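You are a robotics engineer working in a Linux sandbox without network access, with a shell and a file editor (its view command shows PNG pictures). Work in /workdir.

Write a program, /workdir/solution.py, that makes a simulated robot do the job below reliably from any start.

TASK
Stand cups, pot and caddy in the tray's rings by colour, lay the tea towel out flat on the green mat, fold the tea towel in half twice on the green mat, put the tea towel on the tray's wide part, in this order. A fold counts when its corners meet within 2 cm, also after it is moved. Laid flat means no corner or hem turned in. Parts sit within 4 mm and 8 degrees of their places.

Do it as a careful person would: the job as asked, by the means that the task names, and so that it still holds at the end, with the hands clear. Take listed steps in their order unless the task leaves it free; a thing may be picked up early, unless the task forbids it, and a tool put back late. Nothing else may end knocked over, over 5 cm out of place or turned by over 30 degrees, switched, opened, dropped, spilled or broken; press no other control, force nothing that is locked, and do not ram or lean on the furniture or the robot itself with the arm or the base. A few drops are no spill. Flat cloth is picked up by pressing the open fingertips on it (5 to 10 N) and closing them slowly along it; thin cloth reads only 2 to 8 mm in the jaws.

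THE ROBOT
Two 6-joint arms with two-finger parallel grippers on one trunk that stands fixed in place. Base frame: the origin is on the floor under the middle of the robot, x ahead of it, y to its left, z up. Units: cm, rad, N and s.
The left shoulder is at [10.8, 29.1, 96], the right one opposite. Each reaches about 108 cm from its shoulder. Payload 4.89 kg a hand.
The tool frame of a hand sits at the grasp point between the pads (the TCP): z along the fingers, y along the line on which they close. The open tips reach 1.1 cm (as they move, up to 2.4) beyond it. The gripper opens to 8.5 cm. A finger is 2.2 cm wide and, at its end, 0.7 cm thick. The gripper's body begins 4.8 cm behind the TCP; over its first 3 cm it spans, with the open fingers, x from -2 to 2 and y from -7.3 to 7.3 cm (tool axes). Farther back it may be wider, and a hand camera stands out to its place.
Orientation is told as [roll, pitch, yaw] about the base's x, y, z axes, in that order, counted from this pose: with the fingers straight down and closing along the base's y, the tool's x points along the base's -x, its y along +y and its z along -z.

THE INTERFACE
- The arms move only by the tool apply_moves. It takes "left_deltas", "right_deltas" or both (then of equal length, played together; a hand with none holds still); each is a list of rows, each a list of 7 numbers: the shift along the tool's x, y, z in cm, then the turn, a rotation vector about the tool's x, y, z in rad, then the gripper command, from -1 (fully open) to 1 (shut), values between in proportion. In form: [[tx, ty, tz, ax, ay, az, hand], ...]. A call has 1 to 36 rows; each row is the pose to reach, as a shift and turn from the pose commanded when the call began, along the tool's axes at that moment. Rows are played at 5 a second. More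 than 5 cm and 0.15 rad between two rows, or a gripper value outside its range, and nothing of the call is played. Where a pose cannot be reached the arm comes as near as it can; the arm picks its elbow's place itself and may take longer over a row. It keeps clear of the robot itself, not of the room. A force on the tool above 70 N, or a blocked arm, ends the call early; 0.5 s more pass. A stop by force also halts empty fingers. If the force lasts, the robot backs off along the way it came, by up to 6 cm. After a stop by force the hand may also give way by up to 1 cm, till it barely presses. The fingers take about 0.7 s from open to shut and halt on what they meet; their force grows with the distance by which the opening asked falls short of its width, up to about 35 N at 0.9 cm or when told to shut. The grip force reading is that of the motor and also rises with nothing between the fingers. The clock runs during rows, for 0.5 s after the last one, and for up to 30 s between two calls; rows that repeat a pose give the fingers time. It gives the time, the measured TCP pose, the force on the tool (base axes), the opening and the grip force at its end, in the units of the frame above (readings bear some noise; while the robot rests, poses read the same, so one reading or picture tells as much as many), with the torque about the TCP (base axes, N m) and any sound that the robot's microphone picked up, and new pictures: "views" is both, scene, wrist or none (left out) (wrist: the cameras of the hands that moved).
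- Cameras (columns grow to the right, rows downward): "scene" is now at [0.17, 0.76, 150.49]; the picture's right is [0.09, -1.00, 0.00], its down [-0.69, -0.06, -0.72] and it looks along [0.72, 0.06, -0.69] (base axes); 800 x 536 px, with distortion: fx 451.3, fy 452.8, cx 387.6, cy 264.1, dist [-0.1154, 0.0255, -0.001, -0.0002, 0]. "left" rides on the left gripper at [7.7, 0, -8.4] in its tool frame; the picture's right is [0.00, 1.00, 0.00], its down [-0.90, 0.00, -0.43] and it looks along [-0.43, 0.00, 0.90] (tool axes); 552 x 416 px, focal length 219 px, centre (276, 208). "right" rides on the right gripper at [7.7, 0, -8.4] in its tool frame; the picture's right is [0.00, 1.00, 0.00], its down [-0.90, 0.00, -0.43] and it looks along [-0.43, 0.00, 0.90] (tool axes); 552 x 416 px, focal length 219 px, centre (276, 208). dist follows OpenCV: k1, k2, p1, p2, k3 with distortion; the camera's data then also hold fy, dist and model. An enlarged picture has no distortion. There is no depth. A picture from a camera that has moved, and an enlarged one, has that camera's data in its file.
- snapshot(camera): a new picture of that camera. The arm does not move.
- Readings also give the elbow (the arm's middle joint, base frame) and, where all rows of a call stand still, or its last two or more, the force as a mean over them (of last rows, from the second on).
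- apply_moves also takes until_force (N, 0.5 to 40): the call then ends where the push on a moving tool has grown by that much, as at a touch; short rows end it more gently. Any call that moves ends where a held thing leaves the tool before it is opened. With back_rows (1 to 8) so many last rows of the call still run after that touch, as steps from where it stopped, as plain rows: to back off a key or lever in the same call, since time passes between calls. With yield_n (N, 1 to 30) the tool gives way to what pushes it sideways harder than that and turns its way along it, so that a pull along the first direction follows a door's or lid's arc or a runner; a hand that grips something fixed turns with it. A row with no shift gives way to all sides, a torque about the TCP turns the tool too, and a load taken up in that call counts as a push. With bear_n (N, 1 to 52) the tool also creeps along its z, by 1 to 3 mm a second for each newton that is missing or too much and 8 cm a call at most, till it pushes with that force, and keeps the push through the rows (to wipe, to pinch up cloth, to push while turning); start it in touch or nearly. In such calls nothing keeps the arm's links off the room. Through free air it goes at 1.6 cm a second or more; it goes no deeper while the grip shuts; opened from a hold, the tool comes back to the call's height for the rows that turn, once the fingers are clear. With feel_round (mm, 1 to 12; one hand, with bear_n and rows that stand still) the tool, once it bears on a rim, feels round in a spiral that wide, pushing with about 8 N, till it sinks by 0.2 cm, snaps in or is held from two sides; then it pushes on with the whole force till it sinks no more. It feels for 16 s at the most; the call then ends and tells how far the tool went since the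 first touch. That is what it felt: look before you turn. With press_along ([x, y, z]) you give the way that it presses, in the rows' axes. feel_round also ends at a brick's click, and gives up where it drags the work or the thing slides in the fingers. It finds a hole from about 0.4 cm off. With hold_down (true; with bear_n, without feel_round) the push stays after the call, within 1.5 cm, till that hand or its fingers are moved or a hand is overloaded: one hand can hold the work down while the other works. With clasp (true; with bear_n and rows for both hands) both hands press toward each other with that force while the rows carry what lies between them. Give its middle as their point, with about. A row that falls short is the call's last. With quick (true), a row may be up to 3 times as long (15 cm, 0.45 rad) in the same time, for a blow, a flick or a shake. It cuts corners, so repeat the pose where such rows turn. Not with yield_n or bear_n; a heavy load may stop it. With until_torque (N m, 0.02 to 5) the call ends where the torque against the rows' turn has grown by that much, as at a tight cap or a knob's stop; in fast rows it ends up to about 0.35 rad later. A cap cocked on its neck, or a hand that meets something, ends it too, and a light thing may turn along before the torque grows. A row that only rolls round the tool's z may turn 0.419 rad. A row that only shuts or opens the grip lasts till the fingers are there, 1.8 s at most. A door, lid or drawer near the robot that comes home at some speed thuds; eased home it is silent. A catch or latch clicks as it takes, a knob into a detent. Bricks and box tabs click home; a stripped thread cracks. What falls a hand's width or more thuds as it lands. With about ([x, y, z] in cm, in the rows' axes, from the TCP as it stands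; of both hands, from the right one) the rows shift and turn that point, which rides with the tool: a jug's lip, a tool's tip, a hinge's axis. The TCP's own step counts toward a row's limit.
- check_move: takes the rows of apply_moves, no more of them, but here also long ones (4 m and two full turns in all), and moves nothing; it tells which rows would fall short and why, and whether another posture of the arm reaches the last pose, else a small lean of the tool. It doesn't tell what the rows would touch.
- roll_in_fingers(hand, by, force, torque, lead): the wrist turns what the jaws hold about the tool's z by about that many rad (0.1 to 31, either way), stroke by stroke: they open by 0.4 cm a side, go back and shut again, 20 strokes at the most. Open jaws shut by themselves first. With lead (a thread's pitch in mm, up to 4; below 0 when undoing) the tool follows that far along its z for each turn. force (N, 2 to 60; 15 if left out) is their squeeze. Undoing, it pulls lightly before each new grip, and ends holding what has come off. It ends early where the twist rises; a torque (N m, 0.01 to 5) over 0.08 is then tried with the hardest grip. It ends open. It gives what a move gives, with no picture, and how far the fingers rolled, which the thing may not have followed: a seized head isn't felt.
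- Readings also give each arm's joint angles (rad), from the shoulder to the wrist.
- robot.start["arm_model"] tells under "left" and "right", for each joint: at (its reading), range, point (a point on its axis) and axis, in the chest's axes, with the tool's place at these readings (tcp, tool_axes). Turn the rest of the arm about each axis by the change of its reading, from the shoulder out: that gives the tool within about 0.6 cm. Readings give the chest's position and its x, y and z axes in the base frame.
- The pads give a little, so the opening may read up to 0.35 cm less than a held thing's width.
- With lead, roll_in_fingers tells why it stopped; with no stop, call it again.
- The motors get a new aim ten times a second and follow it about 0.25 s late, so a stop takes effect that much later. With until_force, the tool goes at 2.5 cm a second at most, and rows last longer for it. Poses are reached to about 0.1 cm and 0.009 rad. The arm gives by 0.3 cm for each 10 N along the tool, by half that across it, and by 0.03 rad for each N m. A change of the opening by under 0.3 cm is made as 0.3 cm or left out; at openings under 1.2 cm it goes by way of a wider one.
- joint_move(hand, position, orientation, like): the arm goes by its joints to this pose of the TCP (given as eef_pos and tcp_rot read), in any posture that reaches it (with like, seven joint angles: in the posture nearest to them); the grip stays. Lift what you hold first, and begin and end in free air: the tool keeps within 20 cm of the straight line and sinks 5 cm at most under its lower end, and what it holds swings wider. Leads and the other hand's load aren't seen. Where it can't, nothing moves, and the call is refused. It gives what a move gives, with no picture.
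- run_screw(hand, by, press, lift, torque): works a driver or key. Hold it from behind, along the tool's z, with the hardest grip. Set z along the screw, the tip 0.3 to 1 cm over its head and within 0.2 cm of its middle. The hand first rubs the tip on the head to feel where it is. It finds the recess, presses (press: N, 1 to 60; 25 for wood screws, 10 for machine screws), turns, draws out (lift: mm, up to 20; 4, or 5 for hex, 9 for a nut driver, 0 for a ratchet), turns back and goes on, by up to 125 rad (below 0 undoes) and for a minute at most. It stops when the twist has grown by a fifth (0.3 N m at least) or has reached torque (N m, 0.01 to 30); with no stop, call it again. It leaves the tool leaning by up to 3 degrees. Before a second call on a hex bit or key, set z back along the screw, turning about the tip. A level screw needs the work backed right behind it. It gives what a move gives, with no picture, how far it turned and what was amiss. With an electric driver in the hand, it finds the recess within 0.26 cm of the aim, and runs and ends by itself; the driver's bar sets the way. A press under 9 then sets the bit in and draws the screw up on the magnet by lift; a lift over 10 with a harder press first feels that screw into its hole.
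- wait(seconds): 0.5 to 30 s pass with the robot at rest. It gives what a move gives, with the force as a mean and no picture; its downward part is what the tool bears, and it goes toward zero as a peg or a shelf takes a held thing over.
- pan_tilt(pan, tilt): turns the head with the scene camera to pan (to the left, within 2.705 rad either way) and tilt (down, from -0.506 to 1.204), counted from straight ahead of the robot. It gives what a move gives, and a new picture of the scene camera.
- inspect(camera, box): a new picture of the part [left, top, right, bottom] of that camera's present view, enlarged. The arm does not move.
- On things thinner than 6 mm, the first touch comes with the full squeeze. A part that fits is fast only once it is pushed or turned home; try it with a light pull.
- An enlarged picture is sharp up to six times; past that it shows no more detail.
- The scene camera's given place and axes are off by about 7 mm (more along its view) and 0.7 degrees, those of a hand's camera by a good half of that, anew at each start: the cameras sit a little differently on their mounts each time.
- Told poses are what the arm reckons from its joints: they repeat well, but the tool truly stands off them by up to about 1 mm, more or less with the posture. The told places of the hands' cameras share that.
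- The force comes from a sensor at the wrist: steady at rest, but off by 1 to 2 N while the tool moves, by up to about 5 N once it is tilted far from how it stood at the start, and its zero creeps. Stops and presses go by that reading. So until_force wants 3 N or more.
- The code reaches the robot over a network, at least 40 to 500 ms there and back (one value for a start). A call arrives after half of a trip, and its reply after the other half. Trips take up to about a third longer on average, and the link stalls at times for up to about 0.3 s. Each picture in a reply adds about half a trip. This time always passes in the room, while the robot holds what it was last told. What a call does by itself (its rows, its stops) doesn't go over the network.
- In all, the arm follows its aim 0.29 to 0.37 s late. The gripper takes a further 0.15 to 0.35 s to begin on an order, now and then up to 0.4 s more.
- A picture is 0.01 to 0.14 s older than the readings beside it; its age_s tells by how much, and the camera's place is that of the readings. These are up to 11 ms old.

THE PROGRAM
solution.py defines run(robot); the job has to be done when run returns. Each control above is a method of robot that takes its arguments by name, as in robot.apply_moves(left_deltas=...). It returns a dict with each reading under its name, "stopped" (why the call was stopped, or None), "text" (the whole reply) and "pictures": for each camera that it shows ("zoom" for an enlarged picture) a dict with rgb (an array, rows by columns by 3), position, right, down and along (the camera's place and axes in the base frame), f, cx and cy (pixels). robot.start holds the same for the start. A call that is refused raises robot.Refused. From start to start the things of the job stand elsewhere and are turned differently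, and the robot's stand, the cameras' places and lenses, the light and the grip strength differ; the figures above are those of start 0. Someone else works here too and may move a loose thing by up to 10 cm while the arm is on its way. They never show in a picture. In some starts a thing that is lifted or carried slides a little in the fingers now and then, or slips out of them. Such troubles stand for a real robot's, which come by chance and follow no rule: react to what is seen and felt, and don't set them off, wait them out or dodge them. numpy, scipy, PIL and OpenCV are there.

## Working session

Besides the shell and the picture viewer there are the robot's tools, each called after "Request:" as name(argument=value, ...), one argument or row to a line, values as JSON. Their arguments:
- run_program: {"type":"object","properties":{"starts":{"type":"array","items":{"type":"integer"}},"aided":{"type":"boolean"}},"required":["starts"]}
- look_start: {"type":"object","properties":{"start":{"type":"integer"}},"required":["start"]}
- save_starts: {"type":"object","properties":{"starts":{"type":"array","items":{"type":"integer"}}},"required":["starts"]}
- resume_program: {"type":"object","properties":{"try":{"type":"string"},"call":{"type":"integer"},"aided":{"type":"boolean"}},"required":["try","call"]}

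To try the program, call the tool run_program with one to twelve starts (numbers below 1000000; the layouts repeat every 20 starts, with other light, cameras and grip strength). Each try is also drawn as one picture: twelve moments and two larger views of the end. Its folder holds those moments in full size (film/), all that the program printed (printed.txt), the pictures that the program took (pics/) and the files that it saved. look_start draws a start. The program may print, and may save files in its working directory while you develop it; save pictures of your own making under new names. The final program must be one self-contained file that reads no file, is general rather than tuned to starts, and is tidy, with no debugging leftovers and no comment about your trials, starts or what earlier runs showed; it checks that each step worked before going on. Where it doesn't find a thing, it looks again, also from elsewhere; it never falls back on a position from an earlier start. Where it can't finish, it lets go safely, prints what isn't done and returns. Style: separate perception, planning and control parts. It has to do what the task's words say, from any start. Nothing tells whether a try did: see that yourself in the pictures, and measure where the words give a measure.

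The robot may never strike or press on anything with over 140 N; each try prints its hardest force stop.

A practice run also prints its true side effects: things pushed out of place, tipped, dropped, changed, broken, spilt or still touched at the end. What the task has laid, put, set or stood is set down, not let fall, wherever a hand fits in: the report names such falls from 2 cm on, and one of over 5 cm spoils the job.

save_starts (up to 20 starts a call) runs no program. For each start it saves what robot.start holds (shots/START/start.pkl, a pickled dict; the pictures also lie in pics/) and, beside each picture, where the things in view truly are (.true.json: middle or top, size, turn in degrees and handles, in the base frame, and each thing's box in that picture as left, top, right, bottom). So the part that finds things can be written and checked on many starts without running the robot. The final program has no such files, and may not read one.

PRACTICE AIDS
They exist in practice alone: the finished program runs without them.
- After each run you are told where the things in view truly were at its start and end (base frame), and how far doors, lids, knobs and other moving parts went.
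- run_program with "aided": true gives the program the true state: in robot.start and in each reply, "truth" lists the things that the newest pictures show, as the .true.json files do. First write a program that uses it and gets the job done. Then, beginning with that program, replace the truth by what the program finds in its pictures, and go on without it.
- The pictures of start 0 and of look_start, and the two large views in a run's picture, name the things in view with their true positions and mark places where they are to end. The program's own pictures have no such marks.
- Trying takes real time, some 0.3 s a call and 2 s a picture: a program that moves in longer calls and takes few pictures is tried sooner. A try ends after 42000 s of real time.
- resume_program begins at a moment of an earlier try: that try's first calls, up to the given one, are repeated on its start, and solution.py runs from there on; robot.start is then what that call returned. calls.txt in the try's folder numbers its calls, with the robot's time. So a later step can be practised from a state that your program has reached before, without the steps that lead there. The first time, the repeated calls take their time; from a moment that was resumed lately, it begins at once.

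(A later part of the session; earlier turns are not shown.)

```bash
cd /workdir; cat src/44_pinches.py src/45_strokes.py src/62_cloth.py
```

```text
# ======================================================================================
# Planning: where to pinch the towel
# ======================================================================================

SIDE = {"left": 1, "right": -1}
TRAIL = {hand: unit([0.35, side]) for hand, side in SIDE.items()}  # from a hand to the tail it lays
PARTED, PINCH_OPENING, WIDE_OPENING = 2.8, 3.5, 8.0  # to let cloth go, pinch it and slide it
LEANS = sorted(np.arange(-0.7, 0.71, 0.05), key=abs)


@dataclass
class Pinch:
    """Open fingertips set down at a spot; the ridge that they raise has the hand's yaw."""
    arm: Arm
    spot: np.ndarray
    ridge: np.ndarray
    opening: float
    pose: Pose

    def at(self, xy, z, turned=0.0, lean=(0.0, 0.0)):
        """The pose that has the shut fingertips at another place."""
        return self.arm.placing(SHUT_TIP, at_height(xy, z), self.pose.yaw + turned, np.array(lean))


def fingertips_on(spot, z, yaw, lean, opening):
    """The pose with both open fingertips at height z. For that it leans about its closing line."""
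    tips = at_height(spot, z + FINGER_HALF_WIDTH * abs(math.sin(lean)))
    return Pose.placing(tip_reach(opening) * UP, tips, yaw, lean * heading(yaw))


def can_set_down(arm, pose):
    return arm.reaches(pose) and arm.reaches(pose.shifted(4.0 * UP))


def plan_pinch(arm, spot, ridge, z, opening, later_ridge=None):
    """The handiest way to set both fingertips down astride a ridge, or None; and its cost.

    With a later ridge, the hand may face either way, and has room to be turned to that.
    """
    half_turns = (0,) if later_ridge is None else (0, -1, 1, -2, 2)
    turned = 0.0 if later_ridge is None else turn_between(ridge, later_ridge)
    best = (None, math.inf)
    for half_turn, lean in itertools.product(half_turns, LEANS):
        yaw = angle_of(ridge) + half_turn * math.pi
        cost = 2 * lean ** 2 + 0.3 * (half_turn % 2) + 0.03 * abs(yaw)
        if cost < best[1] and abs(yaw + turned) < arm.roll_limit - 0.7:
            pose = fingertips_on(spot, z, yaw, lean, opening)
            if can_set_down(arm, pose):
                best = (Pinch(arm, spot, ridge, opening, pose), cost)
    return best


def spot_near(towel, tip, ridge, opening, spare):
    """The place next to a tip at which both fingertips come down well within the cloth."""
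    spots = tip.place + square_of_shifts(7.0, 0.2)[:, :2]
    spots = np.vstack([spots[towel.top.lookup(towel.depth, spots) > 0], tip.place])
    pads = np.array([a * FINGER_HALF_WIDTH * ridge + b * opening / 2 * left_of(ridge)
                     for a in (-1, 1) for b in (-1, 1)])
    depths = towel.top.lookup(towel.depth, spots[:, None] + pads).min(axis=1)
    return spots[np.argmin(np.linalg.norm(spots - tip.place, axis=1)
                           + 4.0 * spare * np.maximum(spare - depths, 0))]


class Misses:
    """Where the towel was tried in vain; there the next pinch goes further in, and wider."""

    def __init__(self):
        self.places = []

    def count(self, place):
        return sum(distance(place, other) < 6.0 for other in self.places)


def plan_tip_pinch(arm, towel, tip, ridge, z, misses, later_ridge):
    """A pinch at a tip, and its cost. If the arm can't reach it otherwise, it is set askew."""
    count = min(misses.count(tip.place), 3)
    opening = PINCH_OPENING + 0.7 * count
    for skew in (0.0, 0.3, -0.3, 0.6, -0.6):
        skewed = heading(angle_of(ridge) + skew)
        spot = spot_near(towel, tip, skewed, opening, 0.75 + 0.4 * count)
        pinch, cost = plan_pinch(arm, spot, skewed, z, opening, later_ridge)
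        if pinch:
            return pinch, cost + abs(skew)
    return None, math.inf


def plan_spread(arms, towel, z, misses, shunned_way):
    """Pinches at the two tips that are likeliest to be the ends of a long hem, or None; and the
    way in which to lay the towel out, which is such that the hem leads and doesn't fold back."""
    best = (0.0, None, None)
    for pair in itertools.permutations(towel.tips(), 2):
        span, line = distance(pair[0].place, pair[1].place), unit(pair[0].place - pair[1].place)
        may_be_hem = span < TOWEL_LENGTH + 2
        if span < TOWEL_WIDTH + 1 or line[1] < 0.3 or (towel.is_open and not may_be_hem):
            continue
        corners = [tip for hand, tip in zip(HANDS, pair) if -SIDE[hand] * tip.along @ line > 0.92]
        as_hem = (may_be_hem * (1 + 2 * sum(tip.likeness for tip in corners))
                  * towel.striped_share(pair[0].place, pair[1].place) ** 2)
        merit = (math.prod((0.4 + tip.likeness) * 0.6 ** misses.count(tip.place) for tip in pair)
                 * (0.5 + as_hem) * min(span / TOWEL_LENGTH, 1.05) ** 4)
        pinches = {}
        for hand, tip in zip(HANDS, pair):
            pinches[hand], cost = plan_tip_pinch(arms[hand], towel, tip, -SIDE[hand] * line, z,
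                                                 misses, -SIDE[hand] * LEFTWARD)
            merit *= math.exp(-0.5 * cost)
        body_is_near = sum(tip.likeness * tip.across @ left_of(line) for tip in corners) > 0.5
        way = AHEAD if body_is_near else -AHEAD
        merit *= 0.3 if way @ shunned_way > 0.5 else 1.0
        if merit > best[0]:
            best = (merit, pinches, way)
    return best[1:]


def plan_lift(arms, towel, z, misses):
    """A hand and its pinch at the tip that is likeliest to be a corner, or None."""
    best = (0.0, None)
    for tip, hand in itertools.product(towel.tips(), HANDS):
        pinch, cost = plan_tip_pinch(arms[hand], towel, tip, unit(tip.along + tip.across), z,
                                     misses, TRAIL[hand])
        merit = ((0.3 + tip.likeness) * distance(tip.place, towel.outline.mean(axis=0))
                 * 0.5 ** misses.count(tip.place) * math.exp(-cost))
        if merit > best[0]:
            best = (merit, (hand, pinch))
    return best[1]


def plan_fetch(arms, hand, spots, obstacles, misses):
    """A pinch on a heap that is known by its stripes: at its outer end, else where there is room."""
    heap = Rectangle.around(spots)
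    end, outward = stripes_end(spots, SIDE[hand] * np.sign(heap.along[1]) * heap.along)
    places = [end - inset * outward for inset in (2.6, 4.0)]
    places += sorted(spots[::max(len(spots) // 40, 1)], key=lambda spot: distance(spot, end))
    for spot in places[min(misses.count(end), 1):]:
        opening = PINCH_OPENING + 1.2 * min(misses.count(spot), 3)
        z = obstacles.tray.ground_at(spot)
        pinch, _ = plan_pinch(arms[hand], spot, -outward, z, opening, TRAIL[hand])
        if pinch and misses.count(spot) < 4 and obstacles.leave_room_for(pinch):
            return pinch
    return None


def plan_crease(arms, outline, z):
    """Pinches near both ends of the line that halves the towel's length; the left hand is nearer."""
    way = unit(outline.point(1, 0) - outline.point(-1, 0))
    pinches = {hand: plan_pinch(arms[hand], outline.point(-side, 0) + 1.8 * side * way, way, z,
                                PINCH_OPENING)[0] for hand, side in SIDE.items()}
    if not all(pinches.values()):
        raise Trouble("the towel's middle line is out of reach")
    return pinches


# ======================================================================================
# Planning: strokes of open fingertips that slide and smooth the towel
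# ======================================================================================

OVERHANG, PACKET_OVERHANG = 4.9, 5.1


def plan_stroke(arm, stations, offset, yaw, z, opening):
    """Poses of a hand that rides on cloth, at an offset and a yaw in the cloth's own axes.

    Stations tell where these axes are to be in turn: as x, y and angle.
    """
    for lean in LEANS:
        poses = [fingertips_on(station[:2] + rotated(offset, station[2]), z, yaw + station[2], lean,
                               opening) for station in np.array(stations)]
        if all(can_set_down(arm, pose) for pose in poses):
            return poses
    raise Trouble("a place on the towel is out of reach")


def plan_shift(arm, spot, shift, z):
    return plan_stroke(arm, [(0.0, 0.0, 0.0), (*shift, 0.0)], spot, 0.0, z, PINCH_OPENING)


def plan_slide(arms, towel, way, goal_x, z):
    """Strokes that slide the towel by its leading corners: to goal_x, but at least so far that
    a trailing hem that is turned under rolls out."""
    inside = towel.top.grid[towel.depth > 2.7]
    spots = {hand: inside[np.argmax(inside @ (way + SIDE[hand] * LEFTWARD))] for hand in HANDS}
    if spots["left"][1] - spots["right"][1] < 20:
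        raise Trouble("the towel offers no two corners to slide it by")
    wanted = np.array([(goal_x - spot[0]) * way[0] - 2.7 for spot in spots.values()])
    shifts = np.clip(wanted.mean(), 6.5, 13.0) + np.clip(wanted - wanted.mean(), -2.0, 2.0)
    return {hand: plan_shift(arms[hand], spots[hand], shift * way, z)
            for hand, shift in zip(HANDS, shifts)}


def plan_squaring(arms, outline, z):
    """Strokes that draw the ends of a skewed towel's shorter diagonal apart."""
    ends = outline.diagonals[0]
    way = unit(ends[0] - ends[1])
    return {hand: plan_shift(arms[hand], end - SIDE[hand] * 5.0 * way,
                             SIDE[hand] * (outline.skew / 4 + 0.3) * way, z)
            for hand, end in zip(HANDS, ends)}


def plan_quarter_turn(arms, outline, goal, z):
    """Strokes that turn the spread towel counterclockwise and bring its middle to a goal."""
    stations = np.linspace((*outline.point(0, 0), outline.bearing), (*goal, math.pi), 9)
    return {hand: plan_stroke(arms[hand], stations, 12.0 * side * AHEAD, -math.pi, z, PINCH_OPENING)
            for hand, side in SIDE.items()}


def plan_overhang(arms, outline, edge_x, middle_y, z):
    """Strokes that square the towel to the table's edge and slide its near hem straight over it.

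    They go by the far hem, since the near one may be out of sight.
    """
    start = np.array([*outline.point(1, 0), outline.heading])
    end = np.array([edge_x - OVERHANG + TOWEL_WIDTH, middle_y, 0.0])
    run_in = np.clip(start[0] - end[0], 0.0, OVERHANG + 0.3)
    stations = [*np.linspace(start, end + (run_in, 0.0, 0.0), 3), end]
    back, aside = TOWEL_WIDTH - OVERHANG - 0.8 - WIDE_OPENING / 2, outline.breadths[0] / 2 - 1.8
    return {hand: plan_stroke(arms[hand], stations, (-back, side * aside), -side * math.pi / 2, z,
                              WIDE_OPENING) for hand, side in SIDE.items()}


def plan_packet_overhang(arm, middle, angle, edge_x, z):
    """A stroke that turns the packet's open end ahead and slides its closed end over the edge."""
    turned = (middle[0] + abs(angle), middle[1], 0.0)
    end = (edge_x - PACKET_OVERHANG + TOWEL_LENGTH / 4 - 0.2 * abs(angle), middle[1], 0.0)
    stations = [*np.linspace((*middle, angle), turned, 7), end]
    return plan_stroke(arm, stations, (0.0, 0.0), math.pi / 2, z, WIDE_OPENING)


def plan_scoop(arm, corner, z):
    """Poses that take a fingertip out over a corner and down on it. A flap that stands up there
    or lies on top is lifted over its fold and laid down."""
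    flap = max(corner.lack, 1.2)
    insets, heights = np.array([(2 * flap + 0.6, 0.0), (2 * flap - 0.4, 0.2),
                                (flap - 0.3, 0.7 * flap), (0.0, 0.5 * flap), (0.0, -0.1)]).T
    stations = at_height(corner.place + (insets[:, None] - PINCH_OPENING / 2) * corner.inward, 0.0)
    yaw = wrap(2 * angle_of(left_of(corner.inward))) / 2
    poses = plan_stroke(arm, stations, (0.0, 0.0), yaw, z, PINCH_OPENING)
    return [pose.shifted(height * UP) for pose, height in zip(poses, heights)]


# ======================================================================================
# Control: pinching, stretching, sliding and letting go of cloth
# ======================================================================================

PINCH_PRESS, SLIDE_PRESS = 8.0, 5.0


def set_fingertips_down(rig, poses, clear_z):
    """Brings the hands by way of a clear height to just above the poses; an idle one makes room."""
    rig.rise(HANDS, clear_z, BRISK)
    rig.park([hand for hand in HANDS if hand not in poses])
    rig.move({hand: [pose.raised_to(clear_z), pose.shifted(3.5 * UP)]
              for hand, pose in poses.items()})
    rig.move({hand: [pose.shifted(0.4 * UP)] for hand, pose in poses.items()}, GENTLE)


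def holds_cloth(rig, hand):
    return rig.asked[hand] == 0.0 and 0.06 < rig.opening(hand) < 2.2


def check_hold(rig, hands):
    if not all(holds_cloth(rig, hand) for hand in hands):
        raise Trouble("the towel is not between the fingers")


def take_cloth(rig, pinches, clear_z):
    """Presses the open fingertips on the cloth, shuts them and checks that they hold it."""
    for hand, pinch in pinches.items():
        rig.preset([hand], pinch.opening)
    set_fingertips_down(rig, {hand: pinch.pose for hand, pinch in pinches.items()}, clear_z)
    rig.shut_on_ground(pinches, PINCH_PRESS)
    check_hold(rig, pinches)


def carry_cloth(rig, paths, pace):
    rig.move(paths, pace)
    check_hold(rig, paths)


def pull_taut(rig, longest, pace):
    """Moves the hands apart along y until the cloth between them is taut; returns its span."""
    def span():
        return rig.tip("left")[1] - rig.tip("right")[1]

    shift = at_height(LEFTWARD * max(longest - span(), 0.0) / 2, 0.0)
    paths = {hand: [rig.pose(hand), rig.pose(hand).shifted(SIDE[hand] * shift)] for hand in HANDS}
    rig.play(path_rows(paths, pace), until_force=3.0)
    check_hold(rig, HANDS)
    return span()


def release_cloth(rig, hands, clear_z):
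    """Opens the jaws if they are shut and draws the fingers back along themselves, then up."""
    rig.grip([hand for hand in hands if rig.asked[hand] < PARTED], PARTED)
    rig.move({hand: [pose.shifted(-5.0 * pose.axes[:, 2])]
              for hand in hands for pose in [rig.pose(hand)]}, 2.0)
    rig.rise(hands, clear_z, BRISK)


def slide_cloth(rig, strokes, opening, clear_z, pace=GENTLE):
    """Presses the open fingertips on the cloth and slides it along strokes."""
    rig.preset(strokes, opening)
    set_fingertips_down(rig, {hand: poses[0] for hand, poses in strokes.items()}, clear_z)
    rows = path_rows(strokes, pace)
    for first in range(0, min(map(len, rows.values())), 32):
        above = {hand: (rig.pose(hand).position - rows[hand][first].position) * UP for hand in rows}
        rig.play({hand: [rig.pose(hand)] * 4 + [pose.shifted(above[hand]) for pose in poses[first:][:32]]
                  for hand, poses in rows.items()}, bear_n=SLIDE_PRESS)
    rig.rise(strokes, clear_z)


def slide_held_cloth(rig, paths, clear_z):
    """Slides cloth that the left hand holds, with the right fingertips pressed on its other end."""
    landing = paths["right"][0]
    rig.preset(["right"], WIDE_OPENING)
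    rig.go("right", landing.raised_to(clear_z + 3.0), landing.shifted(3.5 * UP))
    rig.move({"left": paths["left"][:1], "right": [landing.shifted(0.4 * UP)]}, GENTLE)
    rig.play({"right": [rig.pose("right")] * 5}, bear_n=PINCH_PRESS)
    rows = path_rows(paths, 1.2)
    for first in range(0, len(rows["left"]), 24):
        easing = np.clip((rig.reply["right_ft_force"][2] - PINCH_PRESS) / 40, -0.2, 0.2)
        above = (rig.pose("right").position - rows["right"][max(first - 1, 0)].position + easing) * UP
        if not rig.play({"left": rows["left"][first:][:24],
                         "right": [pose.shifted(above) for pose in rows["right"][first:][:24]]}):
            raise Trouble(rig.reply["stopped"])
        check_hold(rig, ["left"])
    rig.rise(["right"], clear_z + 3.0)
    rig.park(["right"])


def scoop_cloth(rig, strokes, clear_z):
    """Takes the open fingertips along strokes without pressing."""
    rig.preset(strokes, PINCH_OPENING)
    set_fingertips_down(rig, {hand: poses[0] for hand, poses in strokes.items()}, clear_z)
    rig.move(strokes, 0.4)
    rig.rise(strokes, clear_z)


def work_jaws(rig, grips, stations):
    """Plays one row for each station of face grips, with the opening that it tells."""
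    rig.preset(grips, stations[-1][-1])
    rig.play(grip_paths(grips, stations), [opening for *_, opening in stations])


def take_hem(rig, grips, approach, clear_z):
    """Takes a hem that hangs over the table's edge by its faces; tells whether all hands have it."""
    around, lifting, shutting = approach
    rig.park([hand for hand in HANDS if hand not in grips])
    rig.preset(grips, FULLY_OPEN)
    rig.move(grip_paths(grips, around[:1]))
    rig.move(grip_paths(grips, around[1:]), STEADY)
    rig.move(grip_paths(grips, lifting), 0.7)
    work_jaws(rig, grips, shutting)
    if all(holds_cloth(rig, hand) for hand in grips):
        return True
    release_cloth(rig, grips, clear_z)
    return False
```

```bash
cd /workdir; cat runs/043_start91/printed.txt | head -30; wc -l runs/043_start91/log.txt; cut -c1-200 runs/043_start91/log.txt | grep -E '^ *>' | head -60; ls runs/043_start91 | head -50; cat exp/dev.py | head -120
```

```text
DEV-EXC RuntimeError: dev time cap
1334 runs/043_start91/log.txt
   > touch_table 72.05202878601685
   > calibrate_mount (array([-0.28, -0.2 ,  1.41,  0.01,  0.  ,  0.  ]), array([ 79.07, -15.29]), np.float64(0.07))
   > calibrate_mount (array([ 0.69,  0.06,  0.04, -0.  , -0.01,  0.  ]), array([ 79.01, -15.32]), np.float64(0.06))
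   > calibrate_mount (array([-0.34,  0.17, -1.13, -0.  ,  0.01,  0.01]), array([ 79.01, -15.32]), np.float64(0.05))
   > table_edge_x 50.10342834465474
   > refine_tray (array([92.15, 37.14]), np.float64(0.87), 'err [ 0.15 -0.16] -0.4')
   > survey_tea_set cup [66.91 13.28 74.65] tilt 0 az 0 sc 0.84 err [ 0.11 -0.12  0.05] tilt 0 | cup [84.21 16.55 74.65] tilt 0 az 0 sc 0.73 err [ 0.21 -0.15  0.05] tilt 0 | pot [54.84 21.43 74.9 ] ti
   > plan_carry ('cup', array([66.91, 13.28, 74.65]), array([82.66, 26.32, 75.25]), 0.0, array([0.89, 0.  , 0.  , 0.  ]))
   > plan_carry ('cup', array([84.21, 16.55, 74.65]), array([82.66, 26.32, 75.25]), 0.0, array([0.89, 0.  , 0.  , 0.  ]))
   > refine_place cup [66.9  13.27 74.65] tilt 0 az 0 sc 0.86 err [ 0.1  -0.13  0.05] tilt 0 shift [-0.   -0.01  0.  ]
   > refine_held ('cup [82.77 26.19 81.9 ] tilt 0 az -90 sc 0.77 err [ 0.07 -0.11  0.1 ] tilt 1', 'shift', array([-0.  , -0.07,  0.02]))
   > refine_tray (array([92.1 , 37.18]), np.float64(0.94), 'err [ 0.1  -0.12] -0.5')
   > refine_held ('cup [82.59 26.35 77.19] tilt 0 az 135 sc 0.77 err [ 0.09 -0.05  0.09] tilt 0', 'shift', array([-0.  ,  0.  ,  0.02]))
   > refine_tray (array([92.08, 37.14]), np.float64(0.93), 'err [ 0.08 -0.16] -0.5')
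   > plan_carry ('cup', array([84.21, 16.55, 74.65]), array([82.14, 33.13, 75.25]), 0.0, array([ 0.96,  0.  , -0.94, -0.94]))
   > refine_place cup [84.11 16.58 74.65] tilt 0 az 0 sc 0.84 err [ 0.11 -0.12  0.05] tilt 0 shift [-0.1   0.03  0.  ]
   > refine_held ('cup [82.08 33.15 81.87] tilt 0 az -117 sc 0.68 err [ 0.08 -0.05  0.07] tilt 1', 'shift', array([ 0.01,  0.01, -0.01]))
   > refine_tray (array([92.07, 37.18]), np.float64(0.91), 'err [ 0.07 -0.12] -0.5')
   > refine_held ('cup [82.22 33.13 77.17] tilt 0 az 89 sc 0.71 err [ 0.12 -0.07  0.07] tilt 0', 'shift', array([-0.01, -0.  , -0.02]))
   > refine_tray (array([92.07, 37.18]), np.float64(0.94), 'err [ 0.07 -0.12] -0.5')
   > plan_carry ('pot', array([54.84, 21.43, 74.9 ]), array([81.72, 39.96, 75.5 ]), 0.0, array([ 0.96,  0.  , -0.94, -0.94]))
   > refine_place pot [54.85 21.41 74.9 ] tilt 0 az 0 sc 0.48 err [ 0.05 -0.09  0.1 ] tilt 0 shift [ 0.01 -0.03  0.  ]
   > refine_held ('pot [81.71 40.01 81.98] tilt 0 az -54 sc 0.70 err [ 0.11 -0.19 -0.02] tilt 0', 'shift', array([ 0.  ,  0.  , -0.06]))
   > refine_tray (array([92.03, 37.16]), np.float64(0.9), 'err [ 0.03 -0.14] -0.5')
   > refine_held ('pot [81.67 39.93 77.41] tilt 0 az 87 sc 0.75 err [ 0.07 -0.07  0.11] tilt 0', 'shift', array([0.  , 0.  , 0.08]))
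   > refine_tray (array([92.05, 37.18]), np.float64(0.92), 'err [ 0.05 -0.12] -0.5')
   > plan_carry ('caddy', array([74.53, 12.88, 74.9 ]), array([81.29, 46.73, 75.5 ]), 0.0, array([ 0.99,  0.1 , -0.94, -0.94]))
   > refine_place caddy [74.5 13.  74.9] tilt 0 az 0 sc 0.90 err [ 0.1 -0.   0.1] tilt 0 shift [-0.03  0.12  0.  ]
   > refine_held ('caddy [81.45 46.69 82.06] tilt 0 az -156 sc 0.82 err [ 0.05 -0.01  0.06] tilt 1', 'shift', array([-0.02, -0.01, -0.05]))
   > refine_tray (array([92.06, 37.18]), np.float64(0.94), 'err [ 0.06 -0.12] -0.4')
   > refine_held ('caddy [81.25 46.77 77.43] tilt 0 az -27 sc 0.83 err [-0.05 -0.03  0.03] tilt 0', 'shift', array([-0.  , -0.  ,  0.06]))
   > refine_tray (array([92.03, 37.16]), np.float64(0.93), 'err [ 0.03 -0.14] -0.5')
   > refine_tray (array([92.13, 37.14]), np.float64(0.8), 'err [ 0.13 -0.16] -0.4')
   > survey_tea_set cup [82.66 26.27 75.25] tilt 0 az 0 sc 0.85 err [ 0.26 -0.13  0.05] tilt 0 | cup [82.23 33.18 75.25] tilt 0 az 0 sc 0.79 err [ 0.23 -0.12  0.05] tilt 0 | pot [81.82 39.95 75.5 ] ti
   > look_at_mat top1 area 0 SPREAD [ 8.2 13.4 13.7 22.1 26.1  8.6]
   > plan_fetch {'left': (array([63.36, 47.53]), 'yaw', -1.75, 'lean', array([-0., -0.]), 'op', 3.5)}
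   > look_at_mat top2 area 557 [ 67.84 -15.39] d[31.77 12.2 ] b[48.36 25.16] skew 26.5 dir 54 mf 3.1 lack [0.  5.9 0.9 0.6] SPREAD [18.9 11.1 38.9 28.2 47.  20.7]
   > plan_spread ({'left': (array([66.79, -3.83]), 'yaw', -1.69, 'lean', array([-0., -0.]), 'op', 3.5), 'right': (array([ 58.78, -38.1 ]), 'yaw', 1.45, 'lean', array([0., 0.]), 'op', 3.5)}, array([-1.
   > pull_taut 37.71003353099214
   > look_at_mat top3 area 515 [ 60.06 -11.78] d[16.93 16.77] b[39.91 42.09] skew 20.8 dir 88 mf 2.6 lack [ 0.  -0.6  4.7 -0.3] SPREAD [18.1 11.9 41.2 34.9 48.8 30.9]
   > plan_spread ({'left': (array([56.38,  3.68]), 'yaw', -1.56, 'lean', array([ 0., -0.]), 'op', 3.5), 'right': (array([ 54.32, -37.66]), 'yaw', 1.58, 'lean', array([-0.,  0.]), 'op', 3.5)}, array([-
   > pull_taut 43.83719511275081
   > look_at_mat top4 area 659 [61.32 -9.56] d[25.73 10.76] b[34.79 47.65] skew 13.1 dir 98 mf 3.8 lack [ 1.5 -0.2  0.5  1.9] SPREAD [26.2 11.8 41.1 36.2 50.2 33. ]
   > plan_spread ({'left': (array([55.66,  5.27]), 'yaw', -1.55, 'lean', array([ 0., -0.]), 'op', 3.5), 'right': (array([ 57.16, -32.6 ]), 'yaw', 1.59, 'lean', array([-0.,  0.]), 'op', 3.5)}, array([-
   > pull_taut 38.99879661265271
   > look_at_mat top5 area 612 [ 60.14 -11.05] d[23.86 13.7 ] b[40.94 42.59] skew 20.6 dir 98 mf 3.3 lack [ 0.7 -0.1  3.7 -0.2] SPREAD [24.  11.8 39.7 36.5 49.6 31.6]
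   > plan_spread ({'left': (array([56.42,  3.88]), 'yaw', -1.56, 'lean', array([ 0., -0.]), 'op', 3.5), 'right': (array([ 55.83, -34.36]), 'yaw', 1.58, 'lean', array([-0.,  0.]), 'op', 3.5)}, array([-
   > pull_taut 40.007681356470805
   > look_at_mat top6 area 994 [ 65.07 -14.88] d[22.95 23.07] b[43.06 42.8 ] skew 2.0 dir 89 mf 0.6 lack [-0.2  1.6  0.6  1. ] SPREAD [17.4 17.8 42.2 41.4 49.  41.4]
   > plan_slide {'left': [array([73.87,  4.19]), array([83.71,  4.19])], 'right': [array([ 72.07, -33.91]), array([ 83.71, -33.91])]}
   > look_at_mat top7 area 1179 [ 73.31 -15.25] d[28.   26.05] b[43.09 43.58] skew 2.8 dir 90 mf 0.4 lack [0.6 1.1 0.4 0.6] SPREAD [24.8 22.9 41.9 41.6 51.1 44.8]
   > plan_slide {'left': [array([63.22,  2.99]), array([56.35,  2.99])], 'right': [array([ 62.47, -35.26]), array([ 56.35, -35.26])]}
   > look_at_mat top8 area 1164 [ 67.55 -15.14] d[26.98 26.05] b[43.58 43.26] skew 2.2 dir 92 mf 0.8 lack [-0.3  1.2  0.4  0.1] SPREAD [25.2 23.3 42.3 42.  51.5 45.6]
   > plan_slide {'left': [array([77.17,  4.79]), array([84.35,  4.79])], 'right': [array([ 78.52, -33.46]), array([ 84.35, -33.46])]}
   > look_at_mat top9 area 1184 [ 73.52 -14.88] d[27.97 26.25] b[43.31 43.49] skew 2.9 dir 89 mf 0.2 lack [0.2 1.  0.5 0.2] SPREAD [25.2 23.3 42.3 41.7 51.5 45.4]
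   > plan_spread ({'left': (array([84.24,  5.63]), 'yaw', -1.6, 'lean', array([-0., -0.]), 'op', 3.5), 'right': (array([ 83.61, -34.27]), 'yaw', 1.54, 'lean', array([0., 0.]), 'op', 3.5)}, array([1., 
   > pull_taut 40.51961493232329
   > look_at_mat top10 area 1168 [ 78.24 -15.58] d[27.63 26.24] b[42.96 43.76] skew 3.0 dir 88 mf 0.4 lack [0.7 2.3 0.9 0.4] SPREAD [22.9 22.3 42.4 40.5 50.7 43.5]
   > plan_slide {'left': [array([68.62,  2.99]), array([59.71,  2.99])], 'right': [array([ 66.97, -35.26]), array([ 59.71, -35.26])]}
   > look_at_mat top11 area 1160 [ 70.85 -15.15] d[26.85 26.25] b[43.22 43.48] skew 2.2 dir 91 mf 0.7 lack [-0.2  1.1  0.9  0.2] SPREAD [25.  22.5 42.4 41.5 50.9 45.4]
calls.txt
film
film.png
log.txt
pics
printed.txt
solution.py
state.pkl
top01.png
top02.png
top03.png
top04.png
top05.png
top06.png
top07.png
top08.png
top09.png
top10.png
top100.png
top11.png
top12.png
top13.png
top14.png
top15.png
top16.png
top17.png
top18.png
top19.png
top20.png
top21.png
top22.png
top23.png
top24.png
top25.png
top26.png
top27.png
top28.png
top29.png
top30.png
top31.png
top32.png
top33.png
top34.png
top35.png
top36.png
top37.png
top38.png
top39.png
top40.png
top41.png

# ---------------- development wrapper (not part of the final program) ----------------
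import time as _time, pickle as _pickle, traceback as _tb, builtins as _b, os as _os
np.set_printoptions(precision=2, suppress=True, linewidth=200)
_LOG = open('log.txt', 'a'); _b.print('WALL', _time.strftime('%H:%M:%S'), file=_LOG); _T0 = _time.time(); TRUTH = {}; CAP = [7000]
START = int(_os.getcwd().split('start')[-1].split('_')[0]) if 'start' in _os.getcwd() else -1
def log(*a): _b.print(*a, file=_LOG, flush=True)
def print(*a): log('PRINT', *a); _b.print(*a)
class _Spy:
    def __init__(s, robot):
        s.r = robot; s.start = robot.start; s.Refused = robot.Refused; s.n = 0; s.pics = 0; s.note(robot.start)
    def note(s, reply):
        t = reply.get('truth')
        if t:
            TRUTH['all'] = t
            for x in t: TRUTH[x['name']] = x
    def __getattr__(s, name):
        def call(**kw):
            if _time.time() - _T0 > CAP[0]: raise RuntimeError('dev time cap')
            s.n += 1; r = getattr(s.r, name)(**kw); s.note(r)
            if name in ('snapshot', 'inspect'):
                s.pics += 1; t = TRUTH.get('tea towel', {})
                log(f"{s.n:3d} pic {kw['camera']}", 'towel', t.get('own_corners'), t.get('lies_open'), t.get('top_z'))
            else:
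                hs = [h for h in HANDS if h + '_deltas' in kw]
                n = len(kw[hs[0] + '_deltas']) if hs else 0
                log(f"{s.n:3d} real {_time.time()-_T0:4.0f} t {r['time']:5.1f} n{n}", *[f"{h[0]} {r[h+'_eef_pos']} {np.array(r[h+'_tcp_rot'])} F{r[h+'_ft_force']} w{r[h+'_width']} g{r[h+'_gripper_force']}" for h in hs],
                    (r['stopped'] or '')[:70], *[x[:150] for x in r['text'].split('\n') if 'reach' in x or 'short' in x or 'sound' in x])
            return r
        return call
def _traced(name, show):
    f = globals().get(name)
    if f is None: return
    def g(*a, **k):
        r = f(*a, **k)
        try: log('   >', name, show(r, *a))
        except Exception as e: log('   >', name, 'show failed', e)
        return r
    globals()[name] = g
_NM = {'cup': 'small tea cup', 'pot': 'sugar pot', 'caddy': 'tea caddy'}
def _err(t):
    c = [x for x in TRUTH.get('all', []) if x['name'] == _NM[t.kind.name]]
    if not c: return ''
    x = min(c, key=lambda x: distance(x['centre'][:2], t.middle[:2]))
    return f"err {t.middle - x['centre']} tilt {x['tilt']}"
def _d(t): return f"{t.kind.name} {np.round(t.middle, 2)} tilt {math.degrees(t.tilt):.0f} az {math.degrees(angle_of(t.axis)):.0f} sc {t.score:.2f} {_err(t)}"
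def _terr(t):
    x = TRUTH.get('tea tray')
    return x and f"err {t.centre - x['centre'][:2]} {math.degrees(wrap(t.yaw - math.radians(x['yaw']))):.1f}"
_depth = [0]
_traced('touch_table', lambda r, *a: r)
_traced('calibrate_mount', lambda r, *a: (r[0], r[1].centre, round(r[2], 2)))
_traced('survey_tea_set', lambda r, *a: ' | '.join(map(_d, r.things)))
_traced('refine_tray', lambda r, *a: (r[0].centre, round(r[1], 2), _terr(r[0])))
_traced('plan_carry', lambda r, *a: (a[1].kind.name, a[1].middle, a[2].middle, round(a[2].tilt, 1), r and np.array([r.cost, r.grasp.lean, r.pick_spin, r.goal_spin])))
_traced('refine_held', lambda r, *a: (_d(r), 'shift', r.middle - a[1].middle))
_traced('find_likely', lambda r, *a: ' | '.join(map(_d, r)))
_traced('find_pose', lambda r, *a: (len(a[0]), _d(r)))
_rt = refine_place
def refine_place(views, *a, **k):
    r = _rt(views, *a, **k)
    if len(views) == 1: log('   > refine_place', _d(r), 'shift', r.middle - a[0].middle)
    return r
_P = lambda ps: ps and {h: p and (p.spot, 'yaw', round(p.pose.yaw, 2), 'lean', p.pose.lean, 'op', p.opening) for h, p in ps.items()}
_traced('plan_spread', lambda r, *a: (_P(r[0]), r[1]))
_traced('plan_lift', lambda r, *a: r and _P({r[0]: r[1]}))
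_traced('plan_fetch', lambda r, *a: _P({a[1]: r}))
_traced('plan_crease', lambda r, *a: _P(r))
_traced('plan_slide', lambda r, *a: {h: [p.position[:2] for p in v] for h, v in r.items()})
_traced('pull_taut', lambda r, *a: r)
_traced('sight_far_corner', lambda r, *a: f"('{a[2]}' {a[3]} {r} {tc().tolist() if TRUTH else ''}")
_traced('take_hem', lambda r, *a: (r, [a[0].opening(h) for h in a[1]]))
_traced('table_edge_x', lambda r, *a: r)
_traced('lay_flat', lambda r, *a: 'FLAT ' + _tz())
_traced('fold_first', lambda r, *a: 'HALF ' + _tz())
_traced('fold_second', lambda r, *a: 'PACKET ' + _tz())
_traced('look_at_wide_part', lambda r, *a: 'TRAY ' + _tz())
_traced('plan_squaring', lambda r, *a: {h: [p.position[:2] for p in v] for h, v in r.items()})
_N = [0]
def _tz(): t = TRUTH.get('tea towel'); return str((t['own_corners'], t['lies_open'], t['top_z'])) if t else ''
def tc(): return np.array(TRUTH['tea towel']['own_corners'])[:, :2]
def _spread():
    if 'tea towel' not in TRUTH: return ''
    c = tc()
    return f"SPREAD {np.round([distance(c[i], c[j]) for i, j in ((0, 1), (2, 3), (0, 3), (1, 2), (0, 2), (1, 3))], 1)}"
def draw_towel(tw, k=1):
    im = np.clip(tw.top.rgb * tw.top.seen[..., None], 0, 255).astype(np.uint8).copy(); tips = tw.tips() if len(tw.outline) else []
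    P = lambda p: tuple(int(round(v)) for v in ((p - tw.top.low) / tw.CELL)[::-1])
    for t in tips:
        c = (255, 0, 0) if t.likeness > .6 else (255, 160, 0)
        cv2.line(im, P(t.place), P(t.place + 3 * t.along), c, 1)
    if 'tea towel' in TRUTH:
        for c in tc(): cv2.circle(im, P(c), 2, (255, 0, 255), 1)
    im = np.ascontiguousarray(im[::-1, ::-1]); H, W = im.shape[:2]
    for t in tips:
        x, y = P(t.place - 2 * unit(t.along + t.across)); cv2.putText(im, f"{t.likeness:.2f}".replace('0.', '.'), (W - x - 14, H - y + 4), 0, 0.4, (255, 255, 255))
    _N[0] += 1; cv2.putText(im, f"{START}/{_N[0]}", (4, 14), 0, 0.5, (255, 255, 0)); cv2.imwrite(f'top{_N[0]:02d}.png', im[:, :, ::-1])
    r = tw.quadrangle if len(tw.outline) and tw.area > 200 else None
    return f"top{_N[0]} area {tw.area:.0f} " + (f"{r.point(0, 0)} d{r.depths} b{r.breadths} skew {r.skew:.1f} dir {math.degrees(angle_of(r.point(0, 1) - r.point(0, -1))):.0f} mf {r.misfit(tw.outline):.1f} lack {np.round([c.lack for c in tw.corners], 1)} " if r else '') + _spread()
_traced('look_at_mat', lambda r, *a: draw_towel(r))
_traced('look_at_wide_part', lambda r, *a: draw_towel(r))
def _staged(name):
    f = globals().get(name)
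    if f is None: return
    def g(*a, **k):
        log('STAGE', name, 'after call', a[0].robot.n)
        if name == 'fold_onto_tray': _keep(a[0], a[1], tea_set=_pack(a[2]))
        return f(*a, **k)
    globals()[name] = g
for _n in 'fold_onto_tray fetch_towel spread_out slide_into_place open_further fold_first fold_second put_on_tray grip_closed_end hang_over_edge smooth_corners bring_far_corners_near make_neat free_hands make_way seat_tea_set withdraw'.split(): _staged(_n)
def _pack(ts): return dict(tray=ts.tray.__dict__, kinds=[k.name for k in ts.kinds], things=[(t.kind.name, t.foot) for t in ts.things], spots=ts.towel_spots, z=ts.table.z, mat=ts.table.mat.__dict__)
def _unpack(d):
    K = {k.name: k for k in KINDS}
    return TeaSet(Table(d['z'], Rectangle(**d['mat'])), Tray(**d['tray']), [K[n] for n in d['kinds']], [Thing(K[n], f, UP) for n, f in d['things']], d['spots'])
def _keep(rig, table, **more):
    _pickle.dump(dict(start={k: v for k, v in rig.robot.start.items() if k in ('arm_model', 'chest position', 'pictures')}, mounts=rig.mounts, whites=rig.whites, z=table.z, mat=table.mat.__dict__, **more), open('state.pkl', 'wb'))
def _restore(robot, folder):
    st = _pickle.load(open(f'/workdir/runs/{folder}/state.pkl', 'rb'))
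    robot.start = dict(robot.start, **st['start']); rig = Rig(robot); rig.mounts, rig.whites = st['mounts'], st['whites']
    rig.asked = {h: (0.0 if rig.opening(h) < 1.5 else rig.opening(h)) for h in HANDS}
```

```bash
cd /workdir; grep -E "look_at_mat|STAGE|PRINT" runs/043_start91/log.txt | sed -e 's/SPREAD.*//' | cut -c1-140 | sed -n 14,110p; cat exp/w2.py
```

```text
   > look_at_mat top4 area 659 [61.32 -9.56] d[25.73 10.76] b[34.79 47.65] skew 13.1 dir 98 mf 3.8 lack [ 1.5 -0.2  0.5  1.9] 
STAGE make_neat after call 125
STAGE open_further after call 125
STAGE spread_out after call 125
   > look_at_mat top5 area 612 [ 60.14 -11.05] d[23.86 13.7 ] b[40.94 42.59] skew 20.6 dir 98 mf 3.3 lack [ 0.7 -0.1  3.7 -0.2] 
STAGE make_neat after call 137
STAGE open_further after call 137
STAGE spread_out after call 137
   > look_at_mat top6 area 994 [ 65.07 -14.88] d[22.95 23.07] b[43.06 42.8 ] skew 2.0 dir 89 mf 0.6 lack [-0.2  1.6  0.6  1. ] 
STAGE slide_into_place after call 149
   > look_at_mat top7 area 1179 [ 73.31 -15.25] d[28.   26.05] b[43.09 43.58] skew 2.8 dir 90 mf 0.4 lack [0.6 1.1 0.4 0.6] 
STAGE slide_into_place after call 155
   > look_at_mat top8 area 1164 [ 67.55 -15.14] d[26.98 26.05] b[43.58 43.26] skew 2.2 dir 92 mf 0.8 lack [-0.3  1.2  0.4  0.1] 
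STAGE slide_into_place after call 161
   > look_at_mat top9 area 1184 [ 73.52 -14.88] d[27.97 26.25] b[43.31 43.49] skew 2.9 dir 89 mf 0.2 lack [0.2 1.  0.5 0.2] 
STAGE make_neat after call 167
STAGE open_further after call 167
STAGE spread_out after call 167
   > look_at_mat top10 area 1168 [ 78.24 -15.58] d[27.63 26.24] b[42.96 43.76] skew 3.0 dir 88 mf 0.4 lack [0.7 2.3 0.9 0.4] 
STAGE slide_into_place after call 179
   > look_at_mat top11 area 1160 [ 70.85 -15.15] d[26.85 26.25] b[43.22 43.48] skew 2.2 dir 91 mf 0.7 lack [-0.2  1.1  0.9  0.2] 
STAGE slide_into_place after call 185
   > look_at_mat top12 area 1190 [ 76.69 -14.98] d[27.83 26.45] b[43.11 44.  ] skew 2.8 dir 89 mf 0.3 lack [0.5 0.9 0.4 0.5] 
STAGE slide_into_place after call 191
   > look_at_mat top13 area 1171 [ 70.72 -14.67] d[27.22 26.22] b[43.28 43.73] skew 2.3 dir 91 mf 0.5 lack [-0.1  0.9  0.5  0.2] 
STAGE make_neat after call 197
STAGE open_further after call 197
STAGE spread_out after call 197
   > look_at_mat top14 area 1093 [ 77.3  -15.69] d[25.2 24.5] b[43.5  43.78] skew 2.7 dir 88 mf 0.8 lack [ 0.6 -0.5 -0.2  0.5] 
STAGE slide_into_place after call 209
   > look_at_mat top15 area 1168 [ 70.83 -15.27] d[27.33 25.97] b[43.33 43.69] skew 2.0 dir 91 mf 0.6 lack [-0.2  1.   0.6  0.1] 
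STAGE slide_into_place after call 215
   > look_at_mat top16 area 1187 [ 76.74 -14.98] d[27.78 26.29] b[43.13 44.04] skew 2.6 dir 89 mf 0.3 lack [0.5 0.6 0.3 0.5] 
STAGE slide_into_place after call 221
   > look_at_mat top17 area 1175 [ 70.7 -14.7] d[27.44 26.02] b[43.33 43.9 ] skew 2.2 dir 91 mf 0.5 lack [-0.   0.9  0.4  0.2] 
STAGE make_neat after call 227
STAGE open_further after call 227
STAGE spread_out after call 227
   > look_at_mat top18 area 1069 [ 66.53 -14.46] d[25.21 23.55] b[43.42 43.55] skew 1.9 dir 91 mf 0.4 lack [-0.2  1.1  0.6  0.7] 
STAGE slide_into_place after call 239
   > look_at_mat top19 area 1185 [ 72.94 -14.4 ] d[27.73 26.24] b[43.5  43.73] skew 2.2 dir 89 mf 0.2 lack [0.5 1.  0.5 0.5] 
STAGE slide_into_place after call 245
   > look_at_mat top20 area 1169 [ 66.96 -14.11] d[27.15 26.04] b[43.49 43.64] skew 1.8 dir 92 mf 0.5 lack [-0.3  1.1  0.5  0.1] 
STAGE slide_into_place after call 251
   > look_at_mat top21 area 1192 [ 73.03 -13.83] d[27.86 26.36] b[43.47 43.81] skew 2.3 dir 89 mf 0.2 lack [0.4 0.9 0.4 0.3] 
STAGE make_neat after call 257
STAGE open_further after call 257
STAGE spread_out after call 257
   > look_at_mat top22 area 1075 [ 66.42 -14.91] d[25.16 23.54] b[43.45 44.2 ] skew 2.1 dir 90 mf 0.4 lack [ 0.3  1.   0.4 -0.1] 
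STAGE slide_into_place after call 269
   > look_at_mat top23 area 1198 [ 72.85 -14.78] d[27.92 26.42] b[43.55 43.96] skew 2.2 dir 89 mf 0.3 lack [0.4 1.  0.4 0.3] 
STAGE slide_into_place after call 275
   > look_at_mat top24 area 1173 [ 66.89 -14.61] d[27.06 26.13] b[43.64 43.79] skew 1.7 dir 91 mf 0.7 lack [-0.1  1.1  0.5  0.2] 
STAGE slide_into_place after call 281
   > look_at_mat top25 area 1198 [ 72.87 -14.5 ] d[27.95 26.47] b[43.5  43.93] skew 2.3 dir 89 mf 0.3 lack [0.4 1.  0.4 0.3] 
STAGE make_neat after call 287
STAGE open_further after call 287
STAGE spread_out after call 287
   > look_at_mat top26 area 1094 [ 77.84 -15.81] d[25.24 24.44] b[43.11 44.13] skew 2.3 dir 89 mf 0.6 lack [ 0.8  1.1 -0.5  0.4] 
STAGE slide_into_place after call 299
   > look_at_mat top27 area 1155 [ 70.89 -15.6 ] d[26.9  26.06] b[42.87 43.91] skew 2.1 dir 91 mf 0.5 lack [0.  1.9 0.4 0.1] 
STAGE slide_into_place after call 305
   > look_at_mat top28 area 1184 [ 76.71 -15.76] d[27.72 26.41] b[42.76 44.2 ] skew 2.5 dir 91 mf 0.4 lack [0.8 1.5 0.2 0.4] 
STAGE slide_into_place after call 311
   > look_at_mat top29 area 1167 [ 70.81 -15.88] d[27.26 25.98] b[43.18 44.02] skew 2.3 dir 91 mf 0.5 lack [0.1 1.8 0.2 0.1] 
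STAGE make_neat after call 317
STAGE open_further after call 317
STAGE spread_out after call 317
   > look_at_mat top30 area 1062 [ 66.39 -15.05] d[25.08 23.35] b[43.15 44.26] skew 2.4 dir 90 mf 0.6 lack [ 0.4  1.8  0.3 -0.4] 
STAGE slide_into_place after call 329
   > look_at_mat top31 area 1194 [ 73.39 -15.29] d[27.96 26.38] b[43.29 44.07] skew 2.1 dir 91 mf 0.3 lack [0.7 1.9 0.3 0.4] 
STAGE slide_into_place after call 335
   > look_at_mat top32 area 1171 [ 67.5  -15.43] d[27.25 26.08] b[43.45 43.91] skew 1.9 dir 91 mf 0.6 lack [-0.   1.9  0.3  0.2] 
STAGE slide_into_place after call 341
   > look_at_mat top33 area 1191 [ 73.56 -15.5 ] d[27.93 26.45] b[43.05 44.12] skew 2.3 dir 90 mf 0.3 lack [0.6 1.7 0.3 0.4] 
STAGE make_neat after call 347
STAGE open_further after call 347
STAGE spread_out after call 347
   > look_at_mat top34 area 1065 [ 66.51 -14.46] d[25.04 23.32] b[43.37 44.31] skew 2.4 dir 90 mf 0.4 lack [ 0.5  1.9  0.3 -0.3] 
STAGE slide_into_place after call 359
   > look_at_mat top35 area 1193 [ 73.34 -14.75] d[28.04 26.3 ] b[43.27 44.13] skew 2.2 dir 91 mf 0.3 lack [0.5 1.9 0.3 0.5] 
STAGE slide_into_place after call 365
   > look_at_mat top36 area 1176 [ 67.36 -14.88] d[27.43 26.05] b[43.52 44.01] skew 2.0 dir 91 mf 0.6 lack [-0.   1.9  0.3  0.2] 
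STAGE slide_into_place after call 371
   > look_at_mat top37 area 1196 [ 73.43 -14.97] d[28.02 26.4 ] b[43.29 44.14] skew 2.2 dir 91 mf 0.3 lack [0.5 1.8 0.3 0.4] 
STAGE make_neat after call 377
STAGE open_further after call 377
STAGE spread_out after call 377
   > look_at_mat top38 area 1112 [ 76.59 -16.33] d[24.54 27.07] b[43.65 43.59] skew 2.0 dir 90 mf 1.9 lack [ 1.5 -0.3 -0.4  3.1] 
STAGE slide_into_place after call 389
   > look_at_mat top39 area 1164 [ 68.69 -16.09] d[27.2  26.26] b[43.56 43.76] skew 2.0 dir 91 mf 1.3 lack [ 0.9  0.  -0.1  2. ] 
STAGE slide_into_place after call 395
   > look_at_mat top40 area 1185 [ 74.63 -15.69] d[27.05 27.25] b[43.49 43.68] skew 1.5 dir 90 mf 0.9 lack [ 0.5 -0.1 -0.1  2.9] 
STAGE slide_into_place after call 401
   > look_at_mat top41 area 1194 [ 68.39 -15.28] d[27.3  27.36] b[43.6  43.63] skew 1.4 dir 93 mf 0.8 lack [ 0.3 -0.1 -0.   2.8] 
STAGE make_neat after call 407
STAGE open_further after call 407
# logs what the head sees of the corners at each look at a spread or folded towel
def _cstat(tw):
    q = tw.quadrangle; mg = q.margin(tw.outline)
    jut = [-mg[np.linalg.norm(tw.outline - c, axis=1) < 5].min(initial=9) for c in q.corners]
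    lacks = []
    for place, following in q.sides:
        ways = np.array([rotated(unit(following - place), a) for a in np.linspace(0.35, 1.22, 30)])
        lacks.append(((tw.outline - place) @ ways.T).min(axis=0).max())
    return f"lack {np.round(lacks, 2).tolist()} jut {np.round(jut, 2).tolist()} skew {q.skew:.1f} d {q.depths} b {q.breadths}"
def _true_corners():
    if 'tea towel' not in TRUTH: return ''
    c = np.array(TRUTH['tea towel']['own_corners']); return c[np.argsort([angle_of(p[:2] - c[:, :2].mean(0)) for p in c])].tolist()
_cc = TowelView.compare_corners
def _cc2(self, other):
    try: log('   > CORNERS hand', _cstat(self), '| head', _cstat(other), '| true', _true_corners())
    except Exception as e: log('   > CORNERS failed', e)
    return _cc(self, other)
TowelView.compare_corners = _cc2
_lam = look_at_mat
def look_at_mat(rig, table):
    tw = _lam(rig, table)
    try:
        if tw.is_folded_to(TOWEL_WIDTH, TOWEL_LENGTH / 2, 2.5) and (tw.area > 600 or 300 < tw.area < 380):
            v = rig.look('scene', at_height(Rectangle.around(tw.outline).corners(5.0), table.z))
            log('   > FOLDED hand', _cstat(tw), '| head', _cstat(TowelView(v, table.mat, table.z, is_green)), '| true', _true_corners())
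        elif 300 < tw.area < 380 and tw.is_folded_to(TOWEL_LENGTH / 2, TOWEL_WIDTH / 2, 2.5):
            v = rig.look('scene', at_height(Rectangle.around(tw.outline).corners(5.0), table.z))
            log('   > FOLDED hand', _cstat(tw), '| head', _cstat(TowelView(v, table.mat, table.z, is_green)), '| true', _true_corners())
    except Exception as e: log('   > FOLDED failed', e)
    return tw
```

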